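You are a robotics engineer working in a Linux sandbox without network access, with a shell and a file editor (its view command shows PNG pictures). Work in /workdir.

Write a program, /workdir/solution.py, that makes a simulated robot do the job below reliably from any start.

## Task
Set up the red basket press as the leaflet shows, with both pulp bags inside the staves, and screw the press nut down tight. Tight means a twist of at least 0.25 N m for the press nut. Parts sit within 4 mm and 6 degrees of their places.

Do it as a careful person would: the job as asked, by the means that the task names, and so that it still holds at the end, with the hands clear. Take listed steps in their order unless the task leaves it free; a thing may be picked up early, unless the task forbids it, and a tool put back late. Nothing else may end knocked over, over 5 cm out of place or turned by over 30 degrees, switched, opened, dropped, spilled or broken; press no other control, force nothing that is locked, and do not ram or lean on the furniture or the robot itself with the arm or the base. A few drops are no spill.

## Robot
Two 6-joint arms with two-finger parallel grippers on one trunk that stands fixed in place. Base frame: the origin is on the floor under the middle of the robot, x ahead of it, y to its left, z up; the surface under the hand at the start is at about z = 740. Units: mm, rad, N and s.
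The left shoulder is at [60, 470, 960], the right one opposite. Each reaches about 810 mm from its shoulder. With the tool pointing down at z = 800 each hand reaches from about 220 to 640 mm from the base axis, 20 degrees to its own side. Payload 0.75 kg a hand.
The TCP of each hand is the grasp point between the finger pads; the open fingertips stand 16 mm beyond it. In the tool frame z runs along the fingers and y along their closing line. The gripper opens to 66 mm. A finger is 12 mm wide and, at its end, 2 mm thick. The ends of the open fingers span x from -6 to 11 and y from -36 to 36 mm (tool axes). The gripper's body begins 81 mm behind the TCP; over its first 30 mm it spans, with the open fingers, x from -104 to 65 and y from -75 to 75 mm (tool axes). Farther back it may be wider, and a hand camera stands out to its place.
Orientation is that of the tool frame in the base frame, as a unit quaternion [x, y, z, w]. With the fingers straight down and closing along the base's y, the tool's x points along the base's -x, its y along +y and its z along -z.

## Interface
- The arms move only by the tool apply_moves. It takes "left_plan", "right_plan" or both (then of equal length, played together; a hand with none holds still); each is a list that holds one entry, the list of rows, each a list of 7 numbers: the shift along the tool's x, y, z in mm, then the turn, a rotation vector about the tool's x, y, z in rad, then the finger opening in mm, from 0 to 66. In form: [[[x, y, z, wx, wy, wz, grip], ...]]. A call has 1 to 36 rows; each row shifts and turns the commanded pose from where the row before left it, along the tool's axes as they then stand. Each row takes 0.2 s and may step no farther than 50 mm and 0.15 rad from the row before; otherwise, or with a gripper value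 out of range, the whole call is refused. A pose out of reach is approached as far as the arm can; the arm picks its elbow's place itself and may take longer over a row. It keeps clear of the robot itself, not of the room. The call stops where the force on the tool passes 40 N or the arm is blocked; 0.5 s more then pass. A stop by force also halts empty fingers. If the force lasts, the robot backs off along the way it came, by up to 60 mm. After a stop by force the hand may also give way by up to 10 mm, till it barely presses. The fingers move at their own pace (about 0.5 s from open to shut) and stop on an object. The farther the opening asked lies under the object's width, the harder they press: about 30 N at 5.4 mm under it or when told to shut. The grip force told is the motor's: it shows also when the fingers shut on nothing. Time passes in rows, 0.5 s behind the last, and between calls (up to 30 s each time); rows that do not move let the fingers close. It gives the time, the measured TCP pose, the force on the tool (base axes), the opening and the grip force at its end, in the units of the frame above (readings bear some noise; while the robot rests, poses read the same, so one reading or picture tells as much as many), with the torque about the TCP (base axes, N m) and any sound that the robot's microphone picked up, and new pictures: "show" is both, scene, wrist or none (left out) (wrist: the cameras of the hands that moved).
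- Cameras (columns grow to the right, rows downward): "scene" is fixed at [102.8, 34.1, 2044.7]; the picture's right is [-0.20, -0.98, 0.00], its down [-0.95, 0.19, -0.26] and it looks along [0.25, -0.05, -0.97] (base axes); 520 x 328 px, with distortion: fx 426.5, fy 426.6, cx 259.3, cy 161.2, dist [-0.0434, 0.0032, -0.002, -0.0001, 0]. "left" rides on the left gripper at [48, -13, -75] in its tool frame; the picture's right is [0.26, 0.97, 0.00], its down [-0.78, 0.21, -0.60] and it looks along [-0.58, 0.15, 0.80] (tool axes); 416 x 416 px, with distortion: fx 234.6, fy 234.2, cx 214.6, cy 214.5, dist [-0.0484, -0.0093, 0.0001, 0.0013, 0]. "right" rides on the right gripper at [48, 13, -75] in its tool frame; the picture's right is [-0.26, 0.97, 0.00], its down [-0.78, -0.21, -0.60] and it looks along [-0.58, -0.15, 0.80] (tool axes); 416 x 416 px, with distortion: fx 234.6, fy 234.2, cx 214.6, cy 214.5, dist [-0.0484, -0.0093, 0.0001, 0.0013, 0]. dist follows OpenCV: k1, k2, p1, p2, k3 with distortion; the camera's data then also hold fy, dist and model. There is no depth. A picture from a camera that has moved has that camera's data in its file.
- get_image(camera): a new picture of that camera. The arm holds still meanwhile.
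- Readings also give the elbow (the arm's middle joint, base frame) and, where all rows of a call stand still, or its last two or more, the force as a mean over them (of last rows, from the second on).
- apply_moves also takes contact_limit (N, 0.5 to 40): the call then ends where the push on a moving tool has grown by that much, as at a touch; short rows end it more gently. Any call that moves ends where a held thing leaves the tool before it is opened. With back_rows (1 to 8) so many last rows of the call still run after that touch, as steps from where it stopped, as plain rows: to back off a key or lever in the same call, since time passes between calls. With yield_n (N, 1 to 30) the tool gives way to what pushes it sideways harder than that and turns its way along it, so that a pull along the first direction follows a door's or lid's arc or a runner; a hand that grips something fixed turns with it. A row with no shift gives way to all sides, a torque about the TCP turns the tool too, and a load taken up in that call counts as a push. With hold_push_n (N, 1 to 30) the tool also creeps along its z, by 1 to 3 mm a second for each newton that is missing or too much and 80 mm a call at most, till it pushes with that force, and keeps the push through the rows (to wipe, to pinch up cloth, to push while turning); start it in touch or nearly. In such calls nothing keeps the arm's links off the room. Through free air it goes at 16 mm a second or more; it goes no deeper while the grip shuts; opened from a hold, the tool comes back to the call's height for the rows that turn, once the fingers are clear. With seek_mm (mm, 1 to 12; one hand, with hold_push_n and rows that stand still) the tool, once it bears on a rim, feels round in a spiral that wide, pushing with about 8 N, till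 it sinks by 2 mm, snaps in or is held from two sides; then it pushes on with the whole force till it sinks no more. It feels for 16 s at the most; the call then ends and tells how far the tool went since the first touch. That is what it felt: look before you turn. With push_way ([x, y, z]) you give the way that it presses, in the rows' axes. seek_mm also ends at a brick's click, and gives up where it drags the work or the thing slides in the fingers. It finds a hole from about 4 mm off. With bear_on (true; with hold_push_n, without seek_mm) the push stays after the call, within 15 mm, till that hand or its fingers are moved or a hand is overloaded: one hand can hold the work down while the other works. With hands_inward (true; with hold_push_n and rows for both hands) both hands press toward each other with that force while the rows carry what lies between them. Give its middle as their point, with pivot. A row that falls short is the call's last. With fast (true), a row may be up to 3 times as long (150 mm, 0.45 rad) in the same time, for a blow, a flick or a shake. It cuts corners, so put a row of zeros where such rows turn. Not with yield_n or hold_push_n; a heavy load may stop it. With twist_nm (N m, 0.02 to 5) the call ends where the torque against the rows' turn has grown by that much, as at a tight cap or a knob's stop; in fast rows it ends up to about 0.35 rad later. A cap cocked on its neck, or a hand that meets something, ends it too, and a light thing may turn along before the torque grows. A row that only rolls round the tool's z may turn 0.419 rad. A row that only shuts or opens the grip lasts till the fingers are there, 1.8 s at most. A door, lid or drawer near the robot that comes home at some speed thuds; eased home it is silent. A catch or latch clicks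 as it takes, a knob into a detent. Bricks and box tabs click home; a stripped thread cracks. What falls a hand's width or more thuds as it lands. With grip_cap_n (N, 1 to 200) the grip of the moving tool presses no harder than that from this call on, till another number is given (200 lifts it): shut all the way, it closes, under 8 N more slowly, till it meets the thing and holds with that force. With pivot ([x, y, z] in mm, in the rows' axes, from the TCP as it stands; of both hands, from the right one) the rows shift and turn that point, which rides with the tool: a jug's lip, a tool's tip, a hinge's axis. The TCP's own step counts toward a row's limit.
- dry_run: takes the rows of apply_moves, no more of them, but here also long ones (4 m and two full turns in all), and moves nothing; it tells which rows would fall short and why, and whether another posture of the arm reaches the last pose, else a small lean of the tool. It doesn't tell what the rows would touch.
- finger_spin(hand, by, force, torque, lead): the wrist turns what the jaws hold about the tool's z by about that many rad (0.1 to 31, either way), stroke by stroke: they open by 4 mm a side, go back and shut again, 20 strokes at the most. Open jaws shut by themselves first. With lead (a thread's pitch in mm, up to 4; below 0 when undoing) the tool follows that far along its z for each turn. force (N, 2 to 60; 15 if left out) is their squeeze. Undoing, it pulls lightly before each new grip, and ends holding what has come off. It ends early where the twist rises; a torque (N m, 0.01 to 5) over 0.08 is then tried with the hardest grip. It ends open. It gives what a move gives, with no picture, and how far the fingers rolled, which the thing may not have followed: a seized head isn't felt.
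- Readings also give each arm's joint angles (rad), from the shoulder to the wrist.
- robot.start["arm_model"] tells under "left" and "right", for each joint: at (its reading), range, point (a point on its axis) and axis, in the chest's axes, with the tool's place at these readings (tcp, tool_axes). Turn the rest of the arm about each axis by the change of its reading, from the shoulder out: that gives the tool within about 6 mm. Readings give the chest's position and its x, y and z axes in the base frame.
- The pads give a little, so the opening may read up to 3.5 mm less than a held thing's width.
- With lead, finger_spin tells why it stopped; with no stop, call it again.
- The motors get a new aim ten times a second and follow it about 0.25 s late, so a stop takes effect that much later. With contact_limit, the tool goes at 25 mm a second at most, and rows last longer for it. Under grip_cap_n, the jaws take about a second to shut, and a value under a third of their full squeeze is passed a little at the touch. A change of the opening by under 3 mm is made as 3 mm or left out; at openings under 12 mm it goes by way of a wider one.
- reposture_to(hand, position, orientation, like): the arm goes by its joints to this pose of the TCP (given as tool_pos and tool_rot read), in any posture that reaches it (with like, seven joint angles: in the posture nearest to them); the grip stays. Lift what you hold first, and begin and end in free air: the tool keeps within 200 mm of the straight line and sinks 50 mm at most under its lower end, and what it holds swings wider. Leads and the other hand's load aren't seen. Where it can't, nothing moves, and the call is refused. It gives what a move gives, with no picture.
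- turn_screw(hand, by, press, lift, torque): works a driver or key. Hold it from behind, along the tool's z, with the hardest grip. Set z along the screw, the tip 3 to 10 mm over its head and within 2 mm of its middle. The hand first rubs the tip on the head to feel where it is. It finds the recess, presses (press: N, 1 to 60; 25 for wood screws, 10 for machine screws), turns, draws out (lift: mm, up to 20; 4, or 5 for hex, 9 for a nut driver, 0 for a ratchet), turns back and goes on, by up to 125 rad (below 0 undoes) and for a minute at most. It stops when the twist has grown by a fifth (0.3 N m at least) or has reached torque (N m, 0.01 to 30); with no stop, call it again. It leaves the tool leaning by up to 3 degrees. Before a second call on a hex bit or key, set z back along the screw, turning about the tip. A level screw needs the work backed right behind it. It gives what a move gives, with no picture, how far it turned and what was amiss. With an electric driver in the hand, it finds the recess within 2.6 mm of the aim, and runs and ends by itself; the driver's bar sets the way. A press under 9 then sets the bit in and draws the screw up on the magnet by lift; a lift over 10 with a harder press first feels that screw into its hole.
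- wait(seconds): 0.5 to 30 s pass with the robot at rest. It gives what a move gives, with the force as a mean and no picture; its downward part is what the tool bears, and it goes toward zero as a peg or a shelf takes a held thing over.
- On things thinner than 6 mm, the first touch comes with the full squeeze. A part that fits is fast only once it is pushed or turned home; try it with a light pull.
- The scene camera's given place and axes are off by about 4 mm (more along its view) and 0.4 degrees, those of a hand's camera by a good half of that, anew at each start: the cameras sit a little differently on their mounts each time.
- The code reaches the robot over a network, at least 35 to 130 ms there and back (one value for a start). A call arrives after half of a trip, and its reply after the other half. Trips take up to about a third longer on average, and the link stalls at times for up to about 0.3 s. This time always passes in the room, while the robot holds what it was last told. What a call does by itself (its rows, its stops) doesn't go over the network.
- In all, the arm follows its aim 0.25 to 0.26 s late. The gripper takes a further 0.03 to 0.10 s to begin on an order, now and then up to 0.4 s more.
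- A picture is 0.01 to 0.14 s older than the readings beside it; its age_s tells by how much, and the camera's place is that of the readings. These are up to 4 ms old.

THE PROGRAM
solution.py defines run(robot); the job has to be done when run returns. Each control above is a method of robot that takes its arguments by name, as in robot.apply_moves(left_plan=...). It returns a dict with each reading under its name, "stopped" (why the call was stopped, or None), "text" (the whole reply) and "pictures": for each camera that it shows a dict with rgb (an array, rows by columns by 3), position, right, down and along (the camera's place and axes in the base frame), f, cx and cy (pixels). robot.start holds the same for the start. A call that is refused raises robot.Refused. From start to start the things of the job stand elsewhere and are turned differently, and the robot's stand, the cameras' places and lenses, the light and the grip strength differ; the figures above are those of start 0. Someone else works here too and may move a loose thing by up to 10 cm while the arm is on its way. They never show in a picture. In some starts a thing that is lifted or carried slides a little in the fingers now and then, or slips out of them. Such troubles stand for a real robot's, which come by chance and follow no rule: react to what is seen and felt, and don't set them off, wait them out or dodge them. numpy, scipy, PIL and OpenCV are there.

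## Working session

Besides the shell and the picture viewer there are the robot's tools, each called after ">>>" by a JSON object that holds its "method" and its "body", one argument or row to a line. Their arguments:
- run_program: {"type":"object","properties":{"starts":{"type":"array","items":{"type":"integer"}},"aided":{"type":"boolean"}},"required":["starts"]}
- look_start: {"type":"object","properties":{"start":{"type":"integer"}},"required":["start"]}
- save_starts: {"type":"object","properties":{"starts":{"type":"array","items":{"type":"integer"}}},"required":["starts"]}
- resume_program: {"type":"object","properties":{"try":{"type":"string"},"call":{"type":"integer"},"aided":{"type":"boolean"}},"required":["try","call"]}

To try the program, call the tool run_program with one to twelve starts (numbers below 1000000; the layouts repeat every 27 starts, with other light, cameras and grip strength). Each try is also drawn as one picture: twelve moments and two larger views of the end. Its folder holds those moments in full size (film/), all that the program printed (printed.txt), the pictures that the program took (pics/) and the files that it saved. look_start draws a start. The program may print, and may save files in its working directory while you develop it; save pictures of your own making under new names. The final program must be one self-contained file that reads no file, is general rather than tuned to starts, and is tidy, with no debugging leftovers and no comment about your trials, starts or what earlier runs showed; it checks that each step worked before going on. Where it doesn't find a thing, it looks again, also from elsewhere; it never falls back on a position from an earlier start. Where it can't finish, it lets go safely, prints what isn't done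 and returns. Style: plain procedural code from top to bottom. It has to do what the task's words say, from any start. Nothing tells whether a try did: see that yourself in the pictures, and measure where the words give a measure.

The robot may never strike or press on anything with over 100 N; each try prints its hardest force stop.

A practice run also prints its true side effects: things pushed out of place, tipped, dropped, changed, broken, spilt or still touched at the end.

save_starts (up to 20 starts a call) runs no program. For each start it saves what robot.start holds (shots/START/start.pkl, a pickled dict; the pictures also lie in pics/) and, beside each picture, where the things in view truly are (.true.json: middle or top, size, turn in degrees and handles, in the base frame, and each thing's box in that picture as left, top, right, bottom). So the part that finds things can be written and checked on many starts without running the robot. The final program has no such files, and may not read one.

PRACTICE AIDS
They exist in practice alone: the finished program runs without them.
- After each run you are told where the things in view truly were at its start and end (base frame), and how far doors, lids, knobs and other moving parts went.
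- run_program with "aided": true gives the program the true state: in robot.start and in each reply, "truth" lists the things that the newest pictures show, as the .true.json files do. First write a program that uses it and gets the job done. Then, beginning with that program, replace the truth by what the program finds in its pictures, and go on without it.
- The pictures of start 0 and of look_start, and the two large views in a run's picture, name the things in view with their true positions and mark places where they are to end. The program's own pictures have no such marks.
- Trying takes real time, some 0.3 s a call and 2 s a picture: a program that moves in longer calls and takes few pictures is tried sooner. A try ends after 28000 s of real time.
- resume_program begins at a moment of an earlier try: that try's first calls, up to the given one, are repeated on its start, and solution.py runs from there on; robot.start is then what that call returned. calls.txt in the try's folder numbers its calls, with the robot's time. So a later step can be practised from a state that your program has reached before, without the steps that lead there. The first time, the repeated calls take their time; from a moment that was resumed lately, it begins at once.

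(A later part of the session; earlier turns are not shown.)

```bash
cd /workdir; cat dev/src/4_search.py dev/src/6_survey.py
```

```text
# ---------------------------------------------------------------- finding a part from scratch

WORKSPACE = (245, 790, -530, 450)
ON_TABLE = np.array([1, 1, 0.02, 2e-4, 2e-4, 0])
UPRIGHT = {'washer': shift(z=17)}
NOTHING = [np.zeros((0, 4, 3)), np.zeros((0, 3))]


def tones(rgb):
    """Brightness and two colour ratios, each scaled by how much it may vary on one material."""
    r, g, b = np.moveaxis(np.log(np.asarray(rgb, np.float32) + 12), -1, 0)
    return np.stack([g / 0.5, (r - g) / 0.16, (g - b) / 0.2], -1)


def balanced_tones(view):
    """The picture's tones, shifted so that the table has its usual ones."""
    if 'tones' not in view:
        x, y = combinations(np.arange(280, 700, 8.0), np.arange(-500, 500, 8.0))
        uv = pixels(view, apply(inverse(view['camera']), np.c_[x, y, np.full(len(x), TABLE)]))
        u, v = uv[in_picture(view, uv)].astype(int).T
        seen = tones(view['rgb'])
        table = seen[v, u]
        table = table[np.abs(table - tones(WOOD))[:, 1:].max(1) < 1.6]
        view['tones'] = seen + (tones(WOOD) - np.median(table, 0) if len(table) > 50 else 0)
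    return view['tones']


def colour_share(view, shape, T, others):
    """How well the mesh, and the table round it, explain the colours of the picture (0 to 1)."""
    eye = view['camera'][:3, 3]
    quads = apply(T, shape['quads'])
    area = norm(np.cross(quads[:, 2] - quads[:, 0], quads[:, 3] - quads[:, 1]), axis=1)
    area *= np.maximum((unit(eye - quads.mean(1)) * normals(quads)).sum(1), 0)
    points = np.einsum('nk,nkj->nj', RANDOM.dirichlet(np.ones(4), 200), quads[RANDOM.choice(len(quads), 200, p=area / area.sum())])
    low, high = quads.min((0, 1))[:2], quads.max((0, 1))[:2]
    points = np.r_[points, level((low + high) / 2 + circle(1, 40) * ((high - low) * 0.6 + 12), TABLE)]
    uv = pixels(view, apply(inverse(view['camera']), points))
    met, colour = cast(eye, unit(points - eye), np.r_[others[0], quads], np.r_[others[1], shape['colour']])
    ok = in_picture(view, uv) & (met > norm(points - eye, axis=1) - 1)
    u, v = np.rint(uv[ok]).astype(int).T
    alike = np.exp(-0.25 * ((balanced_tones(view)[v, u] - tones(colour[ok])) ** 2).sum(1))
    own, round_it = np.split(alike, [ok[:200].sum()])
    return own.mean() * min(1, (round_it.sum() + 2) / (len(round_it) + 2) / 0.5) if len(own) > 10 else 0.0


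def edge_maps(view):
    """For each of 12 directions, how much the picture has an edge across it there or close by."""
    if 'maps' not in view:
        G = gradients(view, 0.9)[79:-79, 79:-79]
        maps = [norm(G[..., :3] * np.cos(a) + G[..., 3:] * np.sin(a), axis=2) for a in np.arange(12) * PI / 12]
        maps = [np.tanh(1.5 * np.maximum(m - 1.3 * maps[k - 6], 0)).astype(np.float32) for k, m in enumerate(maps)]
        view['maps'] = np.array([cv2.blur(cv2.dilate(m, np.ones((2, 2))), (2, 2), anchor=(0, 0)) for m in maps])
    return view['maps']


def covered(view, quads):
    """The pixels that these faces cover."""
    X = apply(inverse(view['camera']), quads)
    X = X[(X[..., 2].min(1) > 4) & ((normals(X) * X[:, 0]).sum(1) < 0)]
    mask = np.zeros(view['size'][::-1], np.uint8)
    for quad in np.clip(pixels(view, X), -3e3, 3e3).astype(np.int32):
        cv2.fillConvexPoly(mask, quad, 1)
    return mask


def likely_poses(view, name, rest, area, count):
    """Poses on the table at which the part's edges would lie best on those of the picture."""
    kind, (shape, members) = kind_of(name), shape_of(name)
    hidden = np.pad(cv2.dilate(covered(view, backdrop(view, members + ['stand'])[0]), np.ones((3, 3))), 1, constant_values=1)
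    maps = np.where(hidden, np.float32(0.15), edge_maps(view))
    period = kind['period'] if rest[2, 2] > 0.9 else 2 * PI
    yaws = {'base': [0], 'leaflet': [-0.26, 0.26], 'rack': [-0.52, 0, 0.52]}.get(name, np.arange(0, period or 0.1, PI / 6))
    middle = apply(rest, kind['middle']) * [1, 1, 0]
    centred = shift(*-middle) @ rest
    centre = [(area[0] + area[1]) / 2, (area[2] + area[3]) / 2, TABLE]
    step = np.clip(1.5 * min(norm(centre - view['camera'][:3, 3]), 1.3 * (view['camera'][2, 3] - TABLE)) / view['f'], 2, 5)
    turns = int(np.ceil(0.25 * kind['radius'] / step)) if period else 1
    xs, ys = [np.linspace(a, b, 2 * int(np.ceil((b - a) / step / 30)) + 1) for a, b in (area[:2], area[2:])]
    dx, dy, turn = combinations(*[np.arange(a[0] - a[1], a[1] - a[0], step) for a in (xs, ys)], ((np.arange(turns) + 0.5) / turns - 0.5) * PI / 6)
    moves = np.c_[dx, dy, 0 * dx, 0 * dx, 0 * dx, turn].T.astype(np.float32)
    found = []
    for x, y, yaw in zip(*combinations(xs[1::2], ys[1::2], yaws)):
        T = shift(x, y, TABLE)
        samples = edge_samples(view, shape, T @ spin('z', yaw) @ centred, NOTHING, 60 if kind['radius'] < 60 else 200, border=-60)
        if samples is None:
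            continue
        motion = samples['motion'] @ adjoint(inverse(spin('z', yaw) @ centred))
        at = (samples['uv'][..., None].astype(np.float32) + 1.5 + motion.astype(np.float32) @ moves).astype(np.int32)
        across = np.rint(np.arctan2(samples['across'][:, 1], samples['across'][:, 0]) * 12 / PI).astype(int) % 12
        score = samples['trust'] @ maps[across[:, None], np.clip(at[:, 1], 0, maps.shape[1] - 1), np.clip(at[:, 0], 0, maps.shape[2] - 1)]
        for _ in range(2):
            k = score.argmax()
            found.append((score[k] / samples['trust'].sum(), x + dx[k], y + dy[k], yaw + turn[k]))
            score[np.hypot(dx - dx[k], dy - dy[k]) < 25] = 0
    chosen = []
    for entry in sorted(found, reverse=True):
        if len(chosen) < count and sum(np.hypot(entry[1] - c[1], entry[2] - c[2]) < 25 for c in chosen) < 2:
            chosen.append(entry)
    return [shift(x, y, TABLE) @ spin('z', yaw) @ centred for _, x, y, yaw in chosen]


def table_spread(name, T, sd, turn):
    """The covariance of a part that can only slide and turn on the table."""
    about = inverse(T) @ shift(*apply(T, kind_of(name)['middle']))
    return spread(ON_TABLE * sd + [0, 0, 0, 0, 0, turn * (kind_of(name)['period'] > 0)], about)


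def search(views, name, area=WORKSPACE, rests=None, count=8):
    """The place in the area that the pictures together favour for the part: (merit, pose), or (0, None)."""
    shape, members = shape_of(name)
    others = [backdrop(view, members + ['stand']) for view in views]
    best = 0, None
    for first in views:
        for T in [T for rest in rests or [UPRIGHT.get(name, np.eye(4))] for T in likely_poses(first, name, rest, area, count)]:
            if clearance(apply(T, [kind_of(name)['middle']]), members + ['stand'])[0] < 2:
                continue
            merits, weights = [0], [0.25]
            for view, rest_of_scene in sorted(zip(views, others), key=lambda pair: pair[0] is not first):
                fit = fit_edges(view, shape, T, table_spread(name, T, 3.5, 0.06), rest_of_scene)
                if fit is not None:
                    fitted = T @ from_twist(fit['twist'])
                    merits.append((fit['match'] - 0.35) * colour_share(view, shape, fitted, rest_of_scene) ** 0.5)
                    weights.append(np.sqrt(min(fit['count'], 120) / 60) * min(1, fit['share'] / 0.4))
                    T = fitted if view is first else T
                    trace_search(view, name, fitted, fit, merits[-1])  #D
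                if view is first and merits[-1] < 0.08:
                    break
            if np.average(merits, weights=weights) > best[0]:
                best = np.average(merits, weights=weights), T
    return best


# ---------------------------------------------------------------- the first survey

STAVES = [f'stave {k}' for k in range(12)]
LOOSE = ['hoop', 'plate', 'bag 0', 'bag 1', 'nut', 'washer', 'block']


def patch(x, y, radius, z=TABLE + 20):
    return level(np.r_[circle(radius, 8), [[0, 0]]] + [x, y], z)


def find(views, name, area=WORKSPACE, rests=None, enough=0.15):
    """Searches the pictures for a part and, if it is there, believes it."""
    merit, T = search(views, name, area, rests)
    log('  find', name, round(merit, 2), T if T is None else (T[:3, 3], round(yaw_of(T) / DEG)))  #D
    if merit < enough:
        return False
    put(name, 'table', T, table_spread(name, T, 15, 0.06))
    if name == 'rack':
        for stave, slot in zip(STAVES, RACK_SLOTS):
            put(stave, 'rack', slot, spread([0.3, 0.3, 0.1, 0.003, 0.003, 0.01]))
    if name == 'washer':
        put('stand', 'table', T @ inverse(UPRIGHT[name]), table_spread('stand', T, 3, 0))
    return True


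def survey():
    """Finds the parts and calibrates both arms on the base."""
    for hand in HANDS:
        park(hand)
    scene = look('scene')
    find([scene], 'leaflet', (550, 950, -400, 300))
    for name in ('base', 'rack'):
        if find([scene], name, enough=0.1):
            observe(scene, name)
    views = [scene]
    spots = {'left': [(400, 150)], 'right': [(380, -130), (400, -400), (630, -380)]}
    for hand in HANDS:
        for distance, wish in ((380, (0, 0.2, 0)), (300, (0.7, 0.5, -0.8)), (260, (-0.7, 0.6, 0.8))):
            view = look_at(hand, patch(*where('base')[:2, 3], 90, TABLE + 50), distance, wish, ['base'])
        for spot in spots[hand]:
            view = look_at(hand, patch(*spot, 150), 400, (0, -0.1, 0), parts())
            if view:
                views.append(view)
        park(hand)
    return views
```

```bash
cd /workdir; cat dev/src/5_motion.py
```

```text
# ---------------------------------------------------------------- clearance

ROBOT_STAND = dict(solids=[slab(-500, 185, -700, 700, 0, 845)])
for entry in KINDS.values():
    entry['points'] = surface_points(entry['mesh']['quads'], 10) if entry['radius'] < 80 else None


def distance_to(kind, points):
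    """The signed distance from points in a part's own frame to its solids."""
    nearest = np.full(len(points), np.inf)
    for low, high, inner, outer, lean in kind['solids']:
        p = apply(spin('y', -lean), points) if lean else points
        r = np.hypot(p[:, 0], p[:, 1])
        d = np.c_[np.maximum(low - p, p - high), np.maximum(r - outer, inner - r)]
        nearest = np.minimum(nearest, norm(np.maximum(d, 0), axis=1) + np.minimum(d.max(1), 0))
    return nearest


def clearance(points, but=(), reach=70.0):
    """The distance from each point to the table or the nearest part, up to reach."""
    nearest = np.minimum(points[:, 2] - TABLE, reach) if 'table' not in but else np.full(len(points), reach)
    for name in parts(but):
        kind, T = kind_of(name), where(name)
        offset = points - apply(T, kind['middle'])
        near = np.flatnonzero(np.einsum('ij,ij->i', offset, offset) < (kind['radius'] + reach) ** 2)
        if len(near):
            nearest[near] = np.minimum(nearest[near], distance_to(kind, apply(inverse(T), points[near])))
    return nearest


def held_by(hand):
    return next(iter(children(hand)), None)


def true_joints(hand):
    return ARMS[hand]['q'] + ARMS[hand]['offset'] + ARMS[hand]['slack']


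def joints_for(hand, T):
    """The joint readings at which the TCP truly has these poses."""
    return solve_joints(hand, T) - ARMS[hand]['offset'] - ARMS[hand]['slack']


def reachable(hand, T):
    return (joint_room(joints_for(hand, T)) > 0) & (solve_joints(hand, T)[..., 2] > LOWEST[2])


def arm_balls(hand, q):
    """Rough balls over the whole arm for these joint readings: centres and radii."""
    frames = link_poses(hand, q + ARMS[hand]['offset'])
    gap = ARMS[hand]['gap'] / 2
    tool = np.r_[HAND_BALLS, [CAMERA_BALL[hand]], [[6, s * (gap + y), z, r] for s in (1, -1) for y, z, r in
                                                  ((2, 8, 10), (6, -10, 14), (12, -32, 20), (16, -58, 26))]]
    links = [(frames[1], np.array([[0, 0, z, 55.0] for z in (0, 100, 200)])),
             (frames[2], np.array([[0, 0, z, 48.0] for z in (0, 60, 120, 180, 240, 290)])), (frames[6], tool)]
    return np.concatenate([apply(F, b[:, :3]) for F, b in links], -2), np.concatenate([b[:, 3] for _, b in links])


def hand_room(hand, T, gap, but=()):
    """The clearance of the hand at each of these poses."""
    centres, radii = hand_balls(hand, gap)
    return (clearance(apply(T, centres).reshape(-1, 3), but).reshape(len(T), len(radii)) - radii).min(1)


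def arm_room(hand, q, but=()):
    """The clearance of the arm and its load from the parts, the stand and the other arm."""
    load = held_by(hand)
    but = (*but, load)
    T = forward(hand, q + ARMS[hand]['offset'] + ARMS[hand]['slack'])
    centres, radii = arm_balls(hand, q)
    room = np.minimum(hand_room(hand, T, ARMS[hand]['gap'], but),
                      (clearance(centres[:, 3:9].reshape(-1, 3), but, 90).reshape(len(q), -1) - radii[3:9]).min(1))
    if load:
        points = apply(T @ THINGS[load]['T'], kind_of(load)['points'])
        room = np.minimum(room, clearance(points.reshape(-1, 3), but).reshape(len(q), -1).min(1))
        few = points[:, ::len(points[0]) // 16]
        centres, radii = np.concatenate([centres, few], 1), np.r_[radii, np.full(few.shape[1], 8)]
    room = np.minimum(room, (distance_to(ROBOT_STAND, centres[:, 9:].reshape(-1, 3)).reshape(len(q), -1) - radii[9:]).min(1))
    if OTHER[hand] not in but:
        others, sizes = arm_balls(OTHER[hand], ARMS[OTHER[hand]]['q'])
        room = np.minimum(room, (norm(centres[:, :, None] - others, axis=3) - radii[:, None] - sizes).min((1, 2)) - 8)
    return np.minimum(room, (centres[:, 9:, 2] - radii[9:]).min(1) - NOW['unknown up to'])


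# ---------------------------------------------------------------- moving an arm

# Roughly how many mm a turn of each joint moves the hand.
LEVERS = np.array([600, 600, 450, 200, 250, 120])
RUN_UP = np.array([3, 6, 6, 6, 4, 8]) * 1e-3


def play(q):
    """How far each joint stops short of its aim, because of its friction."""
    reach = UPPER_ARM * np.sin(q[1] + CROOK) + FOREARM * np.sin(q[1] + q[2])
    return np.array([3.5, min(1.5 + 0.024 * reach, 13), 9, 2.5, 2.3, 5]) * 1e-3


def send(hand, aims, grip, **options):
    """Sends joint aims as rows and gives the reply."""
    arm = ARMS[hand]
    rows = []
    for aim in aims:
        step = to_twist(inverse(forward(hand, arm['aim'])) @ forward(hand, aim))
        pieces = int(max(norm(step[:3]) / 48, norm(step[3:]) / 0.145) * 1.02) + 1
        poses = forward(hand, np.linspace(arm['aim'], aim, pieces + 1))
        rows += [[*map(float, to_twist(inverse(a) @ b)), float(np.clip(grip, 0, 66))] for a, b in zip(poses, poses[1:])]
        arm.update(aim=aim, grip=grip)
    for first in range(0, len(rows), 36):
        reply = NOW['robot'].apply_moves(**{hand + '_plan': [rows[first:first + 36]]}, **options)
        note_readings(reply)
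        trace_move(hand, rows, options, reply)  #D
        if reply['stopped']:
            arm['aim'] = arm['q']
            break
    return reply


def move(hand, aims, grip=None):
    stopped = send(hand, aims, ARMS[hand]['grip'] if grip is None else grip)['stopped']
    require(not stopped, f'the {hand} arm was stopped ({stopped})')


def follow(hand, path, step=36.0, grip=None):
    """Leads the arm through these joint readings, aiming past each by the play; the last step is eased."""
    arm = ARMS[hand]
    start = q = arm['q']
    arm['sense'] = None
    lag, aims = arm['aim'] - q, []
    for goal in path:
        change = goal - q
        lag = np.where(np.abs(change) > 5e-4, np.sign(change) * play(goal), np.clip(lag, -play(goal), play(goal)) - change)
        poses = forward(hand, np.linspace(q, goal, 6))
        length = sum(max(norm(v[:3]), norm(v[3:]) * 300) for v in map(to_twist, inverse(poses[:-1]) @ poses[1:]))
        aims += list(np.linspace(q, goal, int(length / step) + 2)[1:] + lag)
        q = goal
    if length > 8:
        aims[-1:] = [aims[-1] - change * f * min(1, step / length) for f in (0.5, 0.2, 0)]
    move(hand, aims, grip)
    dragged = (step <= 15) & ((arm['q'] - start) * change > 0) & (np.abs(arm['q'] - start) > 2e-3)
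    arm['aim'] = arm['q'] + np.where(dragged, lag, np.clip(arm['aim'] - arm['q'], -play(q), play(q)))


def straight_way(hand, T, step):
    """Joint readings, about this far apart, that take the TCP in a straight line to T."""
    start = where(hand)
    v = to_twist(inverse(start) @ T)
    n = int(max(norm(v[:3]), norm(v[3:]) * 150) / step) + 1
    return joints_for(hand, np.array([start @ from_twist(v * t) for t in np.arange(1, n + 1) / n]))


def glide(hand, T, step=12.0):
    follow(hand, straight_way(hand, T, 15), step)


def miss_of(hand, T, point=PAD):
    return apply(T, point) - apply(where(hand), point)


def settle(hand, T, point=PAD, within=1.5, tries=3):
    """Puts a point of the tool frame where the pose T has it. The hand comes from just above, every joint from the
    same side each time, so that the miss repeats and can be taken off the aim."""
    arm = ARMS[hand]
    path = joints_for(hand, shift(z=np.linspace(8, 0, 4)) @ T)
    lag = arm['aim'] - arm['q']
    if arm['sense'] is None:
        arm['sense'] = np.where(path[-1] >= path[-2], 1, -1)
        lag = arm['sense'] * play(path[-1])
    back = path[0] - arm['sense'] * (2 * play(path[0]) + np.maximum(RUN_UP - arm['sense'] * (path[-1] - path[0]), 0))
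    for attempt in range(tries):
        move(hand, np.r_[[back, back], path, path[-1:]] + lag)
        log('   settle', hand, attempt, miss_of(hand, T, point))  #D
        if norm(miss_of(hand, T, point) * [1, 1, 0.4]) < within and norm(to_twist(inverse(T) @ where(hand))[3:]) < 0.02:
            break
        lag = lag + (1.0 if attempt == 0 else 0.7) * (path[-1] - arm['q'])


def descend(hand, T, step=3.0):
    """Carries the descent on to T, the joints lagging as they do now."""
    path = straight_way(hand, T, step)
    move(hand, np.r_[path, path[-1:]] + ARMS[hand]['aim'] - ARMS[hand]['q'])


def stir(hand, point, radius):
    """Circles a point of the tool frame, using only the joints that have little friction."""
    J = jacobian(hand, true_joints(hand))
    J = where(hand)[:3, :3] @ (J[:3] + np.cross(J[3:].T, point).T)
    ease = np.array([0.3, 0, 0, 1, 1, 1])
    turns = (J * ease).T @ inverse((J * ease) @ J.T + 60 ** 2 * np.eye(3))
    move(hand, ARMS[hand]['aim'] + level(np.r_[np.tile(circle(radius, 6), (2, 1)), np.zeros((2, 2))], 0) @ turns.T)


def set_grip(hand, opening, **options):
    return send(hand, [ARMS[hand]['aim']] * 2, opening, **options)


def leg_cost(hand, a, b, ends, but):
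    """The length of a straight leg in joint space, with a toll where it passes close; infinite if it touches.
    Near the ends of the route, given with their clearances, less room is asked for."""
    q = np.linspace(a, b, int(np.abs(b - a) @ LEVERS / 22) + 2)
    room = arm_room(hand, q, but)
    possible = np.min([clear + np.abs(q - end) @ LEVERS / 9 for end, clear in ends], 0)
    if (room < np.minimum(possible - 3, 10)).any():
        return np.inf
    return len(q) + 3 + np.maximum(np.minimum(possible, 28) - room, 0).sum()


def waypoints(hand, start, goal, count, but):
    """Clear postures above and beside the straight way."""
    between = start + (goal - start) * np.clip(RANDOM.uniform(-0.7, 1.7, (count, 1)), 0, 1)
    back, side, up = RANDOM.uniform([-0.3, -0.6, 0], [1, 0.6, 1], (count, 3)).T * RANDOM.uniform(60, 100 + count, count)
    away = apply(spin('z', between[:, 0]), np.c_[-back, side, up][:, None])[:, 0]
    q = solve_joints(hand, shift(*away.T) @ forward(hand, between))
    q = np.clip(q, LOWEST, HIGHEST)
    return q[arm_room(hand, q, but) > 15]


def plan_route(hand, goal, but=()):
    """Joint readings that lead clear of everything to the goal, by a roadmap whose legs are checked as needed."""
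    nodes, checked, best = np.array([ARMS[hand]['q'], goal]), {}, (np.inf, None)
    ends = list(zip(nodes, arm_room(hand, nodes, but)))
    for count in (2, 40, 120, 250) if ends[1][1] > 0 else ():
        nodes = np.r_[nodes, waypoints(hand, *nodes[:2], count, but)]
        costs = np.abs(nodes[:, None] - nodes) @ LEVERS / 22 + 4
        for _ in range(10 + count // 2):
            for leg, cost in checked.items():
                costs[leg] = cost
            total, before = dijkstra(costs, indices=0, return_predecessors=True)
            if total[1] >= 0.7 * best[0] - 10:
                break
            route = [1]
            while route[0]:
                route.insert(0, before[route[0]])
            for i, j in zip(route, route[1:]):
                if (i, j) not in checked:
                    checked[i, j] = checked[j, i] = leg_cost(hand, nodes[i], nodes[j], ends, but)
            best = min(best, (sum(checked[leg] for leg in zip(route, route[1:])), list(nodes[route[1:]])), key=lambda b: b[0])
        if best[0] < 30 * count + np.abs(goal - nodes[0]) @ LEVERS / 22:
            break
    return best[1]


def travel(hand, goal, but=(), grip=None):
    """Takes the arm by a clear route to these joint readings, parking the other arm if that is in the way."""
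    route = plan_route(hand, goal, but)
    if route is None and not parked(OTHER[hand]):
        park(OTHER[hand])
        route = plan_route(hand, goal, but)
    log('  travel', hand, route and len(route), goal)  #D
    require(route, f'the {hand} arm has no clear way')
    follow(hand, route, grip=grip)


def parking(hand):
    side = 1 if hand == 'left' else -1
    return solve_joints(hand, shift(300, 500 * side, 1090) @ pointing(0.1 * side, 0.2))


def parked(hand):
    return np.abs(ARMS[hand]['q'] - parking(hand)).max() < 0.1


def park(hand):
    route = None if parked(hand) else plan_route(hand, parking(hand))
    if route:
        follow(hand, route)


# ---------------------------------------------------------------- looking

def look(camera):
    """A new picture; the camera takes its bearings from the parts that stand firm."""
    view = view_of(camera, NOW['robot'].get_image(camera=camera)['pictures'][camera])
    view['bearings'] = [name for name in ('base', 'rack') if name in parts() and observe(view, name)]
    return view


def in_plain_view(hand, T, points, scenery):
    """The share of these points that the hand's camera would see with the TCP at T."""
    camera, load = T @ THINGS['camera ' + hand]['T'], held_by(hand)
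    quads = np.concatenate([scenery, apply(T, hand_quads(ARMS[hand]['gap']))]
                           + ([apply(T @ THINGS[load]['T'], kind_of(load)['mesh']['quads'])] if load else []))
    sight = points - camera[:3, 3]
    clear = cast(camera[:3, 3], unit(sight), quads, quads[:, 0])[0] > norm(sight, axis=1) - 6
    return (clear & in_picture(NOW['lens'][hand], pixels(NOW['lens'][hand], apply(inverse(camera), points)), 15)).mean()


def viewpoints(hand, points, distance, wish, but, doubt):
    """Joints from which the hand's camera sees the points, the best first: near the wished (heading, tilt, roll) or
    else near by, and across the direction in which their place is most in doubt."""
    target, n = points.mean(0), 2500
    angles = RANDOM.uniform([-1.4, -0.35, -1.2], [1.4, 1.15, 1.2], (n, 3))
    ahead = np.arctan2(*(target - SHOULDER[hand])[1::-1])
    R = pointing(ahead + angles[:, 0], angles[:, 1]) @ spin('z', angles[:, 2])
    far = distance * RANDOM.uniform(0.85, 1.7, n)
    rays = unit(np.c_[RANDOM.uniform(-0.2, 0.2, n), RANDOM.uniform(-0.55, -0.1, n), np.ones(n)]) * far[:, None]
    T = shift(*(target - np.einsum('nij,nj->ni', R[:, :3, :3], apply(THINGS['camera ' + hand]['T'], rays))).T) @ R
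    q = joints_for(hand, T)
    cost = 4 * (far / distance - 1) + (np.abs(q - ARMS[hand]['q']) @ [2, 1, 1, 0.5, 0.7, 0.3] if wish is None else 3 * norm(angles - wish, axis=1))
    if doubt is not None:
        sight = unit(target - (T @ THINGS['camera ' + hand]['T'])[:, :3, 3])
        left = inverse(inverse(doubt) + (np.eye(3) - sight[:, :, None] * sight[:, None]) / (far[:, None, None] / 500) ** 2)
        cost += 15 * np.sqrt(left[:, 0, 0] + left[:, 1, 1])
    order = np.flatnonzero(reachable(hand, T))
    order = order[np.argsort(cost[order])][:300]
    scenery, best = backdrop(dict(arms=arm_quads([OTHER[hand]])), (*but, held_by(hand)))[0], []
    for k in order[arm_room(hand, q[order]) > 26][:60] if len(order) else ():
        if cost[k] < min(best, default=(np.inf,))[0] or len(best) < 3:
            best.append((cost[k] + 15 * (1 - in_plain_view(hand, T[k], points, scenery)), k))
    return [q[k] for _, k in sorted(best)[:3]]


def look_at(hand, points, distance, wish=None, but=(), doubt=None):
    """Brings the hand's camera to bear on the points and takes a picture; None if there is no way to such a place."""
    for q in viewpoints(hand, np.array(points, float), distance, wish, but, doubt):
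        route = plan_route(hand, q)
        if route:
            follow(hand, route)
            return look(hand)
    return None
```

```bash
cd /workdir; cat dev/src/7_grips.py dev/src/8_handling.py dev/src/9_run.py
```

```text
# ---------------------------------------------------------------- grips

TILTS = np.arange(-40, 86, 5) * DEG
HANDOVER_COST = 2.0


def grip_set(kind, x, y, z, heading, tilt, width, cost):
    """Tool poses in the part's frame that put the pads at these points, less those where the hand would meet the part."""
    x, y, z, heading, tilt, width, cost = np.broadcast_arrays(x, y, z, heading, tilt, width, cost)
    T = shift(x, y, z) @ pointing(heading, tilt) @ shift(*-PAD)
    fits = np.ones(len(T), bool)
    for hand in HANDS:
        centres, radii = hand_balls(hand, width + 3.0)
        fits &= (distance_to(KINDS[kind], apply(T, centres).reshape(-1, 3)).reshape(len(T), -1) - 1.2 * radii).min(1) > 0
    return some(dict(T=T, width=width, cost=cost), fits)


def some(grips, which):
    return {key: value[which] for key, value in grips.items()}


def stave_grips():
    narrow, tilt, depth = combinations([0, 1], TILTS, [6, 10, 15, 22, 30, 45, 55])
    cost = 3 * narrow + np.maximum(2 * (tilt - 0.2), 0) + 6 * np.maximum(0.1 - tilt, 0) + 0.6 * np.maximum(14 - depth, 0)
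    return grip_set('stave', 0, 0, STAVE_LENGTH - depth, (1 - narrow) * PI / 2, tilt, 10.0 + 11 * narrow, cost)


def bag_grips():
    end, turned, tilt, offset, depth = combinations([1, -1], [0, 1], TILTS[8:-3], [14, 17, 20, 24], [10, 15])
    thickness = np.sqrt(45.2 ** 2 - (offset - 8 * np.sin(tilt) - 5 * np.cos(tilt)) ** 2) - 8.2
    cost = 0.4 * (offset - 14) + 2 * tilt + 0.3 * (15 - depth) + 2 * turned
    return grip_set('bag', 8.2 + thickness / 2, end * offset, BAG_HEIGHT - depth, turned * PI - end * PI / 2,
                    tilt * (1 - 2 * turned), thickness, cost)


GRIPS = {'stave': stave_grips(), 'bag': bag_grips()}


def variants(name, T):
    """The poses that look the same as T."""
    return T @ spin('z', np.arange(0, 2 * PI - 0.01, kind_of(name)['period'] or PI / 12))


def strain(q):
    """A toll for a nearly straight elbow or wrist and for joints near their ends."""
    return 14 * np.maximum(0.95 - q[..., 2], 0) + 8 * np.maximum(0.5 - q[..., 4], 0) + 10 * np.maximum(0.15 - joint_room(q), 0)


def way_costs(hand, way, width, slack, but):
    """The cost of each of n ways (steps x n tool poses) for fingers that are open by slack, and shut at its first pose."""
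    cost = np.where(reachable(hand, way).all(0), strain(joints_for(hand, way)).max(0), np.inf)
    room = np.where(cost < np.inf, np.inf, 0)
    for T, extra in [(way[0], 0)] + [(step, slack) for step in way]:
        k = room > 1.5
        room[k] = np.minimum(room[k], hand_room(hand, T[k], np.minimum(width[k] + extra, 66), but))
    return cost + np.where(room > 1.5, 0.25 * np.maximum(7 - room, 0) ** 2, np.inf)


def best_of(cost, grips):
    """For each grip, the least of the costs over the part's variants, and which variant that is."""
    cost = cost.reshape(-1, len(grips['T']))
    return cost.min(0), cost.argmin(0)


def hover_height(name, T):
    """How far above these tool poses the fingers are well clear of the part."""
    top = apply(where(name), kind_of(name)['points'])[:, 2].max()
    return top + 26 - apply(T, [PAD])[..., 0, 2]


def pick_costs(hand, name, grips):
    """For each grip, the cost of picking the part up where it lies, and the turn of the part's frame that goes with it."""
    turns = variants(name, np.eye(4))
    T = (where(name) @ turns[:, None] @ grips['T']).reshape(-1, 4, 4)
    way = shift(z=np.outer([0, 0.3, 0.6, 1], hover_height(name, T))) @ T
    cost, k = best_of(way_costs(hand, way, np.tile(grips['width'], len(turns)), 14, [name]), grips)
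    return cost, turns[k]


def place_costs(hand, name, grips, goal, way):
    """For each grip, the cost of setting the part down along offsets in the goal's frame, and the part's turn there."""
    turns = variants(name, np.eye(4))
    T = goal @ shift(*np.transpose(way))[:, None] @ (turns[:, None] @ grips['T']).reshape(-1, 4, 4)
    cost, k = best_of(way_costs(hand, T, np.tile(grips['width'], len(turns)), 6, [name]), grips)
    return cost, turns[k]


def direct_plan(name, goal, way, hands=HANDS):
    """The cheapest way for one hand to take the part to the goal."""
    grips, plans = GRIPS[name.split()[0]], []
    for hand in hands:
        (there, turn), (here, start) = place_costs(hand, name, grips, goal, way), pick_costs(hand, name, grips)
        cost = grips['cost'] + here + there
        k = cost.argmin()
        plans.append(dict(cost=cost[k], name=name, hand=hand, grip=start[k] @ grips['T'][k], width=grips['width'][k],
                          turn=turn[k] @ inverse(start[k])))
    return min(plans, key=lambda plan: plan['cost'])


def hands_apart(giver, give, taker, take, gap):
    """The clearance between two hands at these poses, and as either of them backs off."""
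    (a, ra), (b, rb) = hand_balls(giver, gap), hand_balls(taker, gap)
    a, b = apply(give, a), apply(take, b)
    backs = np.r_[np.outer([0, 20, 45], take[:3, 2]), -np.outer([20, 45], give[:3, 2])]
    return min((cdist(a + back, b) - ra[:, None] - rb).min() for back in backs)


def meeting_pose(name, giver, give, take):
    """A pose in the air at which one hand can pass the part to the other."""
    x, y, z, yaw, lean, roll = RANDOM.uniform([300, -80, 900, -PI, -0.8, -0.5], [470, 120, 1000, PI, 0.8, 0.5], (4000, 6)).T
    poses = shift(x, y, z) @ spin('z', yaw) @ spin('x', lean) @ spin('y', roll)
    cost, joints = 1.5 * (np.abs(lean) + np.abs(roll)) + (z - 900) / 100, {}
    for hand, grip in ((giver, give), (OTHER[giver], take)):
        way = poses @ grip @ shift(z=np.array([[0.0], [-55]]))
        joints[hand] = q = joints_for(hand, way)
        cost = cost + np.where(reachable(hand, way).all(0), strain(q).max(0) + 0.4 * np.abs(q[0, :, 3:]).sum(1), np.inf)
    for k in np.argsort(cost)[:20]:
        (a, ra), (b, rb) = arm_balls(giver, joints[giver][0, k]), arm_balls(OTHER[giver], joints[OTHER[giver]][1, k])
        apart = (norm(a[:, None] - b, axis=2) - ra[:, None] - rb).min()
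        if cost[k] < np.inf and apart > 12 and min(arm_room(h, joints[h][:, k], [OTHER[h], name]).min() for h in HANDS) > 25:
            return poses[k]
    return None


def handover_plan(name, goal, way, giver):
    """The cheapest way for one hand to take a stave by its middle and the other to take it on to the goal."""
    grips, taker = GRIPS['stave'], OTHER[giver]
    low = some(grips, apply(grips['T'], [PAD])[:, 0, 2] < STAVE_LENGTH - 40)
    (there, turn), (here, start) = place_costs(taker, name, grips, goal, way), pick_costs(giver, name, low)
    i, k, flip = combinations(np.flatnonzero(here < np.inf), np.flatnonzero(there < np.inf), [0, 1])
    facing = (low['T'][i, :3, 2] * (spin('z', PI * flip) @ grips['T'][k])[:, :3, 2]).sum(1)
    cost = here[i] + 0.3 * low['cost'][i] + there[k] + grips['cost'][k] + 6 * np.maximum(facing, 0) ** 2
    plans = []
    for j in [j for j in np.argsort(cost) if facing[j] < 0.5][:500]:
        room = hands_apart(giver, low['T'][i[j]], taker, spin('z', PI * flip[j]) @ grips['T'][k[j]], 30)
        if room > 7:
            plans.append((cost[j] + 0.3 * max(18 - room, 0), i[j], k[j], flip[j]))
    for cost, i, k, flip in sorted(plans)[:60:5]:
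        first = start[i] @ spin('z', PI * flip)
        meeting = meeting_pose(name, giver, start[i] @ low['T'][i], first @ grips['T'][k])
        if meeting is not None:
            return dict(cost=cost + HANDOVER_COST, name=name, hand=giver, grip=start[i] @ low['T'][i], width=low['width'][i],
                        turn=turn[k] @ inverse(first), meeting=meeting, take=first @ grips['T'][k], take_width=grips['width'][k])
    return dict(cost=np.inf)


# ---------------------------------------------------------------- picking up and setting down

AIMS = [(0, 0), (0, -1), (0, 1), (0, 0), (1, -2), (-1, 2), (-2, -1), (2, 1)]


def grip_spread(name, along, turn):
    """The covariance of a held part that may have slid between the pads."""
    return spread([along, 0.3 * along, along, 0.4 * turn, turn, 0.4 * turn], inverse(THINGS[name]['T']) @ shift(*PAD))


def take_hold(hand, name, grip, width, force=200):
    """Shuts the fingers on the part, which they centre."""
    if norm(miss_of(hand, where(name) @ grip)) > 2:
        settle(hand, where(name) @ grip, tries=2)
    off = to_twist(shift(*-PAD) @ inverse(where(hand)) @ where(name) @ grip @ shift(*PAD))
    require(norm(off[:3]) < 5, f'the fingers did not get round the {name}')
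    set_grip(hand, 0, grip_cap_n=force)
    log('  shut', hand, name, ARMS[hand]['gap'], width, off, NOW['reply'][hand + '_grasp_force'])  #D
    require(abs(ARMS[hand]['gap'] + 1 - width) < 4.5, f'the fingers did not shut on the {name}')
    put(name, hand, shift(*PAD) @ from_twist(off * [1, 0, 1, 0, 1, 0]) @ shift(*-PAD) @ inverse(grip), np.zeros((6, 6)))
    loosen(name, grip_spread(name, 1.5, 0.03))
    ARMS[hand]['held width'] = ARMS[hand]['gap']


def pick(plan, force=200):
    """Looks at the part from above its grip, takes it and lifts it."""
    hand, name, grip, width = plan['hand'], plan['name'], plan['grip'], plan['width']
    above = shift(z=hover_height(name, where(name) @ grip))
    travel(hand, joints_for(hand, above @ where(name) @ grip), grip=min(width + 14, 66))
    view = look(hand)
    require(observe(view, name) or THINGS[name]['parent'] in view['bearings'], f'the {name} is not where it was')
    settle(hand, shift(z=-8) @ above @ where(name) @ grip, within=2)
    descend(hand, where(name) @ grip, 7)
    take_hold(hand, name, grip, width, force)
    glide(hand, above @ where(hand))


def hand_over(plan):
    """Passes the part to the other hand in the air."""
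    name, giver, taker = plan['name'], plan['hand'], OTHER[plan['hand']]
    back = shift(z=-55)
    carry(name, plan['meeting'])
    travel(taker, joints_for(taker, where(name) @ plan['take'] @ back), grip=plan['take_width'] + 22)
    require(observe(look(taker), name, grip_spread(name, 2, 0.05)), f'the {name} is not in the hand as it was')
    glide(taker, where(name) @ plan['take'])
    take_hold(taker, name, plan['take'], plan['take_width'])
    set_grip(giver, plan['width'] + 22)
    glide(giver, where(giver) @ back)


def tool_pose_for(name, T):
    """Where the hand has to be for the part that it holds to be at T."""
    return T @ inverse(THINGS[name]['T'])


def carry(name, T):
    hand = THINGS[name]['parent']
    travel(hand, joints_for(hand, tool_pose_for(name, T)))


def poise(name, T, within, tries):
    """Settles a held part so that its foot is where the pose T has it."""
    settle(THINGS[name]['parent'], tool_pose_for(name, T), THINGS[name]['T'][:3, 3], within, tries)


def doubt_of(name):
    """The covariance of a part's foot beside the base."""
    H = where(name)[:3, :3] @ relative(name, 'base')[1][:3]
    return H @ NOW['cov'] @ H.T


def sight(name, enough, doubt):
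    """Looks at a held part over the base, with the other hand's camera too, till its place is known well enough."""
    hand = THINGS[name]['parent']
    loosen(name, doubt)
    seen = observe(look(hand), name)
    for _ in range(2):
        state('sighted')  #D
        if seen and np.sqrt(np.trace(doubt_of(name)[:2, :2])) < enough:
            break
        view = look_at(OTHER[hand], apply(where(name), kind_of(name)['marks']), 150, but=[name], doubt=doubt_of(name))
        seen = (view is not None and observe(view, name)) or seen
    require(seen, f'the {name} is not in the hand as it was')


def feel_in(name, seat, mouth, turn):
    """Lowers a held part into or onto something whose mouth lies this far above the seat. It touches lightly and
    stirs; if it does not go in, it is lifted, looked at and aimed a little differently."""
    hand = THINGS[name]['parent']

    def height():
        return (inverse(seat) @ where(name))[2, 3] - mouth

    poise(name, seat @ shift(z=mouth + 10) @ turn, 2.5, 1)
    for x, y in AIMS:
        poise(name, seat @ shift(z=mouth + 6) @ turn, 2, 2)
        before = where('base')
        sight(name, 0.75, grip_spread(name, 0.8, 0.025))
        seat = where('base') @ inverse(before) @ seat
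        poise(name, seat @ shift(x, y, mouth + 3) @ turn, 0.55, 4)
        state('poised')  #D
        for push in range(4):
            start = height()
            descend(hand, shift(z=-3.5 if push else -5 - start) @ where(hand))
            state('pushed')  #D
            if height() > -4.5 and push < 2:
                stir(hand, THINGS[name]['T'][:3, 3], 3 + push)
                state('stirred')  #D
            if height() < -8:
                return
            if push and start - height() < 1.2:
                break
        glide(hand, shift(z=12 - height()) @ where(hand))
    raise Trouble(f'the {name} would not go in')


def let_go(name, parent, slack=6):
    hand = THINGS[name]['parent']
    put(name, parent, inverse(where(parent)) @ where(name), spread([2, 2, 2, 0.03, 0.03, 0.05]))
    set_grip(hand, ARMS[hand]['held width'] + slack + 2)


# ---------------------------------------------------------------- the staves

SOCKETS = spin('z', np.arange(12) * PI / 6) @ shift(SOCKET_RADIUS, 0, FLOOR)
STAVE_WAY = [(0, 0, 8), (0, 0, 22), (0, 0, 36), (16, 0, 48)]


def socket_order():
    """An order in which the hand has room at every socket, found by taking the full ring apart in thought."""
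    def cost(k):
        return min((place_costs(hand, f'stave in {k}', GRIPS['stave'], where('base') @ SOCKETS[k], STAVE_WAY)[0]
                    + GRIPS['stave']['cost']).min() + HANDOVER_COST * (hand != nearest) for hand in HANDS)
    nearest = min(HANDS, key=lambda hand: norm(where('rack')[:3, 3] - SHOULDER[hand]))
    for k in range(12):
        put(f'stave in {k}', 'base', SOCKETS[k], np.zeros((6, 6)))
    costs, order = {k: cost(k) for k in range(12)}, []
    while costs:
        k = min(costs, key=costs.get)
        log('  socket', k, costs[k])  #D
        del costs[k]
        forget(f'stave in {k}')
        order.insert(0, k)
        costs.update({j: cost(j) for j in ((k - 1) % 12, (k + 1) % 12) if j in costs})
    return order


def stave_plan(socket):
    """The stave to take next, the rack being emptied from the side of the hand that reaches it, and how."""
    goal, plans = where('base') @ SOCKETS[socket], []
    hand = min(HANDS, key=lambda h: norm(where('rack')[:3, 3] - SHOULDER[h]))
    for name in sorted(children('rack'), key=lambda s: abs(where(s)[1, 3] - SHOULDER[hand][1]) + 0.1 * where(s)[0, 3]):
        plans += [direct_plan(name, goal, STAVE_WAY)]
        if plans[-1]['cost'] > HANDOVER_COST + 1.5:
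            plans += [handover_plan(name, goal, STAVE_WAY, hand)]
        if min(plan['cost'] for plan in plans) < 4 + len(plans):
            break
    return min(plans, key=lambda plan: plan['cost'])


def set_stave(k):
    plan = stave_plan(k)
    brief(plan)  #D
    name = plan['name']
    NOW.update(job=(k, name, plan['turn']))  #D
    pick(plan)
    if 'take' in plan:
        hand_over(plan)
    hand = THINGS[name]['parent']
    carry(name, where('base') @ SOCKETS[k] @ shift(*STAVE_WAY[-1]) @ plan['turn'])
    require(observe(look(hand), name, grip_spread(name, 1, 0.02)), f'the {name} is not in the hand as it was')
    glide(hand, tool_pose_for(name, where('base') @ SOCKETS[k] @ shift(z=42) @ plan['turn']))
    feel_in(name, where('base') @ SOCKETS[k], RIM - FLOOR, plan['turn'])
    descend(hand, shift(z=7 - (inverse(where('base') @ SOCKETS[k]) @ where(name))[2, 3]) @ where(hand))
    state('down')  #D
    let_go(name, 'base')
    put(name, 'base', SOCKETS[k] @ plan['turn'], spread([0.4, 0.4, 3, 0.02, 0.02, 0.02]))
    glide(hand, shift(z=hover_height(name, where(hand)) + 5) @ where(hand))
    observe(look(hand), name)
    state('seated')  #D


def begin(robot):
    begin_beliefs(robot.start)
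    NOW.update({'robot': robot, 'unknown up to': TABLE + 170})
    for arm in ARMS.values():
        arm.update(aim=arm['q'], grip=66.0, sense=None)
```

```bash
cd /workdir; cat dev/trace.py dev/m4.py dev/m1.py dev/m2.py dev/lg.sh dev/dl.py dev/build.py; ls runs | tail -5
```

```text
import pickle, os, time, copy, gzip
np.set_printoptions(precision=2, suppress=True, linewidth=170)
TRACE = dict(file=None, calls=0, fits=[])
def log(*a):
    if TRACE['file']: print(*a, file=TRACE['file'], flush=True)
def trace_fit(view, name, fit):
    if fit is None: log('   fit', view['name'], name, None); return
    log('   fit', view['name'], name, 'n=%d sh=%.2f m=%.2f s=%.1f' % (fit['count'], fit['share'], fit['match'], fit['surprise']), fit['twist'] * [1, 1, 1, 57.3, 57.3, 57.3], 'sw %.2f' % TRACE['edges'][3][6], '' if convincing(fit) else 'NO')
    TRACE['fits'].append((TRACE['calls'], view['name'], name, fit['uv'].astype(np.float32), convincing(fit)))
def trace_edges(samples, found, residual, x): TRACE['edges'] = (samples, found, residual, x)
def trace_search(view, name, T, fit, merit):
    TRACE.setdefault('search', []).append((view['name'], name, T, fit['match'], fit['count'], merit, fit['uv']))
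def trace_move(hand, rows, options, reply):
    a = ARMS[hand]
    log('   move#%d' % TRACE['calls'], hand, len(rows), 'lag', ((a['aim'] - a['q']) * 1000).round(1), 'at', where(hand)[:3, 3].round(1), 'F', np.array(reply[hand + '_ft_force']), 'gap', reply[hand + '_finger_gap'], options or '', ('STOP ' + str(reply['stopped'])) if reply['stopped'] else '')
class Tap:
    def __init__(s, robot): s.robot = robot; s.start = robot.start; s.Refused = robot.Refused; s.log = []
    def __getattr__(s, name):
        def call(**k):
            r = getattr(s.robot, name)(**k); TRACE['calls'] += 1
            s.log.append((TRACE['calls'], name, k, {a: b for a, b in r.items() if a != 'pictures'}))
            if r.get('pictures'): checkpoint('pic', r); log('  picture #%d' % TRACE['calls'], list(r['pictures']))
            t = r.get('text', '')
            if name != 'apply_moves' and name != 'get_image' or 'sound' in t or 'heard' in t: log('   text:', ' | '.join(l for l in t.splitlines() if not l.startswith(('left_', 'right_', 'chest', 't:'))))
            return r
        return call
def checkpoint(tag, reply=None):
    now = {k: v for k, v in NOW.items() if k not in ('robot', 'reply', 'cov', 'views')}
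    pics = {k: dict(p, rgb=None) for k, p in reply['pictures'].items()} if reply else None
    with gzip.open('ck/%s%04d.gz' % (tag, TRACE['calls']), 'wb', 1) as f: pickle.dump((THINGS, ARMS, now, NOW['cov'] if tag != 'pic' else NOW['cov'].astype(np.float32), pics, TRACE['calls']), f)
    if tag != 'pic': log('CHECKPOINT', tag, TRACE['calls'])
def restore(path):
    t, a, n, cov, pics, calls = pickle.load(gzip.open(path))
    THINGS.clear(); THINGS.update(t); ARMS.clear(); ARMS.update(a); NOW.update(n, cov=cov.astype(float)); TRACE['calls'] = calls
    return pics
def traced(robot, main):
    os.makedirs('ck', exist_ok=True); TRACE.update(file=open('log.txt', 'w'), calls=0, fits=[]); tap = Tap(robot); t0 = time.time(); c0 = time.process_time()
    try: main(tap)
    except Exception:
        import traceback; log(traceback.format_exc()); print(traceback.format_exc()[-600:])
    finally:
        log('END calls', TRACE['calls'], 'real %.0f cpu %.0f' % (time.time() - t0, time.process_time() - c0)); checkpoint('end')
        pickle.dump((tap.log, TRACE['fits']), open('calls.pkl', 'wb'))
def resume(robot, path):
    restore('/workdir/runs/' + path); NOW.update(robot=robot); note_readings(robot.start)
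    for a in ARMS.values(): a.setdefault('sense', None)
def brief(plan):
    t = lambda G: 't%d d%d' % (round(np.arccos(-G[2, 2]) / DEG * -np.sign(G[2, 0] + 1e-9)), round(110 - apply(G, PAD)[2]))
    log('PLAN', plan['name'], plan['hand'], 'cost %.1f' % plan['cost'], t(plan['grip']), plan['width'], *((t(plan['take']), plan['take_width'], plan['meeting'][:3, 3]) if 'take' in plan else ()))
def state(tag):
    k, name, turn = NOW['job']; v = to_twist(inverse(where('base') @ SOCKETS[k]) @ where(name) @ inverse(turn))
    H = relative(name, 'base')[1]
    log('== ', tag, (v * [1, 1, 1, 57.3, 57.3, 57.3]).round(1), 'sd', np.sqrt(np.diag(H @ NOW['cov'] @ H.T)) * [1, 1, 1, 57.3, 57.3, 57.3])
def main(robot):
    resume(robot, '020_start1/ck/stave0_0105.gz')
    for k in NOW['order'][1:]:
        set_stave(k); checkpoint('stave%d_' % k)
def run(robot): traced(robot, main)
def main(robot):
    begin(robot); views = survey(); checkpoint('survey')
    pickle.dump([{k: (v.astype(np.uint8) if k == 'rgb' else v) for k, v in w.items() if isinstance(k, str) and k not in ('linear', 'maps', 'tones')} for w in views], open('views.pkl', 'wb'))
    for name in LOOSE: find(views, name)
def run(robot): traced(robot, main)
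def resume(robot, path):
    restore(path); NOW.update(robot=robot); note_readings(robot.start)
def brief(plan):
    t = lambda G: 't%d d%d' % (round(np.arccos(-G[2, 2]) / DEG * -np.sign(G[2, 0] + 1e-9)), round(110 - apply(G, PAD)[2]))
    log('PLAN', plan['name'], plan['hand'], 'cost %.1f' % plan['cost'], t(plan['grip']), plan['width'], *((t(plan['take']), plan['take_width'], plan['meeting'][:3, 3]) if 'take' in plan else ()))
def bag(name, side):
    way = [(0, 0, 1), (0, 0, 32), (15, 0, 48)]
    plan = direct_plan(name, where('base') @ spin('z', side) @ shift(z=FLOOR), way); brief(plan)
    pick(plan, 15)
    hand = plan['hand']; goal = lambda o: where('base') @ spin('z', side) @ shift(z=FLOOR) @ shift(*o) @ plan['turn']
    travel(hand, joints_for(hand, tool_pose_for(name, goal(way[2]))))
    observe(look(hand), name, grip_spread(name, 1, .02))
    bring(name, goal(way[1]), (27, 0, 0), 1.2)
    bring(name, goal(way[0]), (27, 0, 0), tries=1)
    let_go(name, 'base'); glide(hand, shift(z=45) @ where(hand))
    observe(look(hand), name); log(name, to_twist(THINGS[name]['T']))
def fetch(k):
    plan = stave_plan(k); brief(plan); name = plan['name']
    pick(plan)
    if 'take' in plan: hand_over(plan)
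    hand = THINGS[name]['parent']; goal = lambda o: where('base') @ SOCKETS[k] @ shift(*o) @ plan['turn']
    travel(hand, joints_for(hand, tool_pose_for(name, goal(STAVE_WAY[-1]))))
    observe(look(hand), name, grip_spread(name, 1, .02))
    bring(name, goal(STAVE_WAY[2]), within=2)
    v = look_at(OTHER[hand], apply(goal((0, 0, 0)), [[x, y, z] for x in (-7, 7) for y in (-12, 12) for z in (27, 45, 80)]), 170, but=[name])
    if v: observe(v, name)
    NOW.update(job=(k, name, plan['turn'])); checkpoint('hover')
    return True
def main(robot):
    resume(robot, '/workdir/runs/010_start1/ck/bag0054.gz')
    bag('bag 1', 0)
    NOW['order'] = socket_order(); checkpoint('bags')
    fetch(NOW['order'][0])
def run(robot): traced(robot, main)
#!/bin/bash
# lg.sh RUN [pattern] : short log
grep -v "move#.*gap [0-9.]*  $" /workdir/runs/$1*/log.txt | grep -E "${2:-.}" | sed 's/  */ /g; s/\[ /[/g; s/ \]/]/g' | cut -c1-${W:-150}
import sys,json,glob
sys.path.insert(0,'/workdir/dev')
from build import source
exec(compile(source(),'/workdir/tmp/dev_src.py','exec'));open('/workdir/tmp/dev_src.py','w').write(source())
from PIL import Image
def tile(ims,cols,out='/workdir/tmp/m.png'):
    h=max(i.shape[0] for i in ims);w=max(i.shape[1] for i in ims);W=np.zeros((h*((len(ims)+cols-1)//cols),w*min(cols,len(ims)),3),np.uint8)
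    for k,i in enumerate(ims): W[k//cols*h:k//cols*h+i.shape[0],k%cols*w:k%cols*w+i.shape[1]]=i
    Image.fromarray(W).save(out)
def overlay(rgb,pts,sc=2,text=''):
    im=cv2.resize(np.asarray(rgb).astype(np.uint8),None,fx=sc,fy=sc,interpolation=cv2.INTER_CUBIC)
    for uv,col in pts:
        for u in uv: cv2.circle(im,(int((u[0]+.5)*sc*8-4),int((u[1]+.5)*sc*8-4)),6,col,-1,cv2.LINE_AA,3)
    if rgb.shape[0]==rgb.shape[1]: im=np.ascontiguousarray(im[::-1,::-1])
    cv2.putText(im,text,(4,16),0,.55,(255,255,0),1,cv2.LINE_AA)
    return im
"""usage: build.py [final] [main.py]  -> solution.py (dev build keeps #D lines and adds dev/trace.py)"""
import sys,glob,re
final='final' in sys.argv[1:];extra=[a for a in sys.argv[1:] if a.endswith('.py')]
def source(final=False,extra=()):
    s=''.join(open(f).read() for f in sorted(glob.glob('/workdir/dev/src/*.py')))
    if final: return ''.join(l for l in s.splitlines(True) if not l.rstrip().endswith('#D'))
    return s+'\n\n'+open('/workdir/dev/trace.py').read()+''.join('\n\n'+open(f).read() for f in extra)
if __name__=='__main__':
    s=source(final,extra);compile(s,'solution.py','exec');open('/workdir/solution.py','w').write(s);print(len(s.splitlines()),'lines')
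017_start1
018_start1
019_start1
020_start1
021_start1
```

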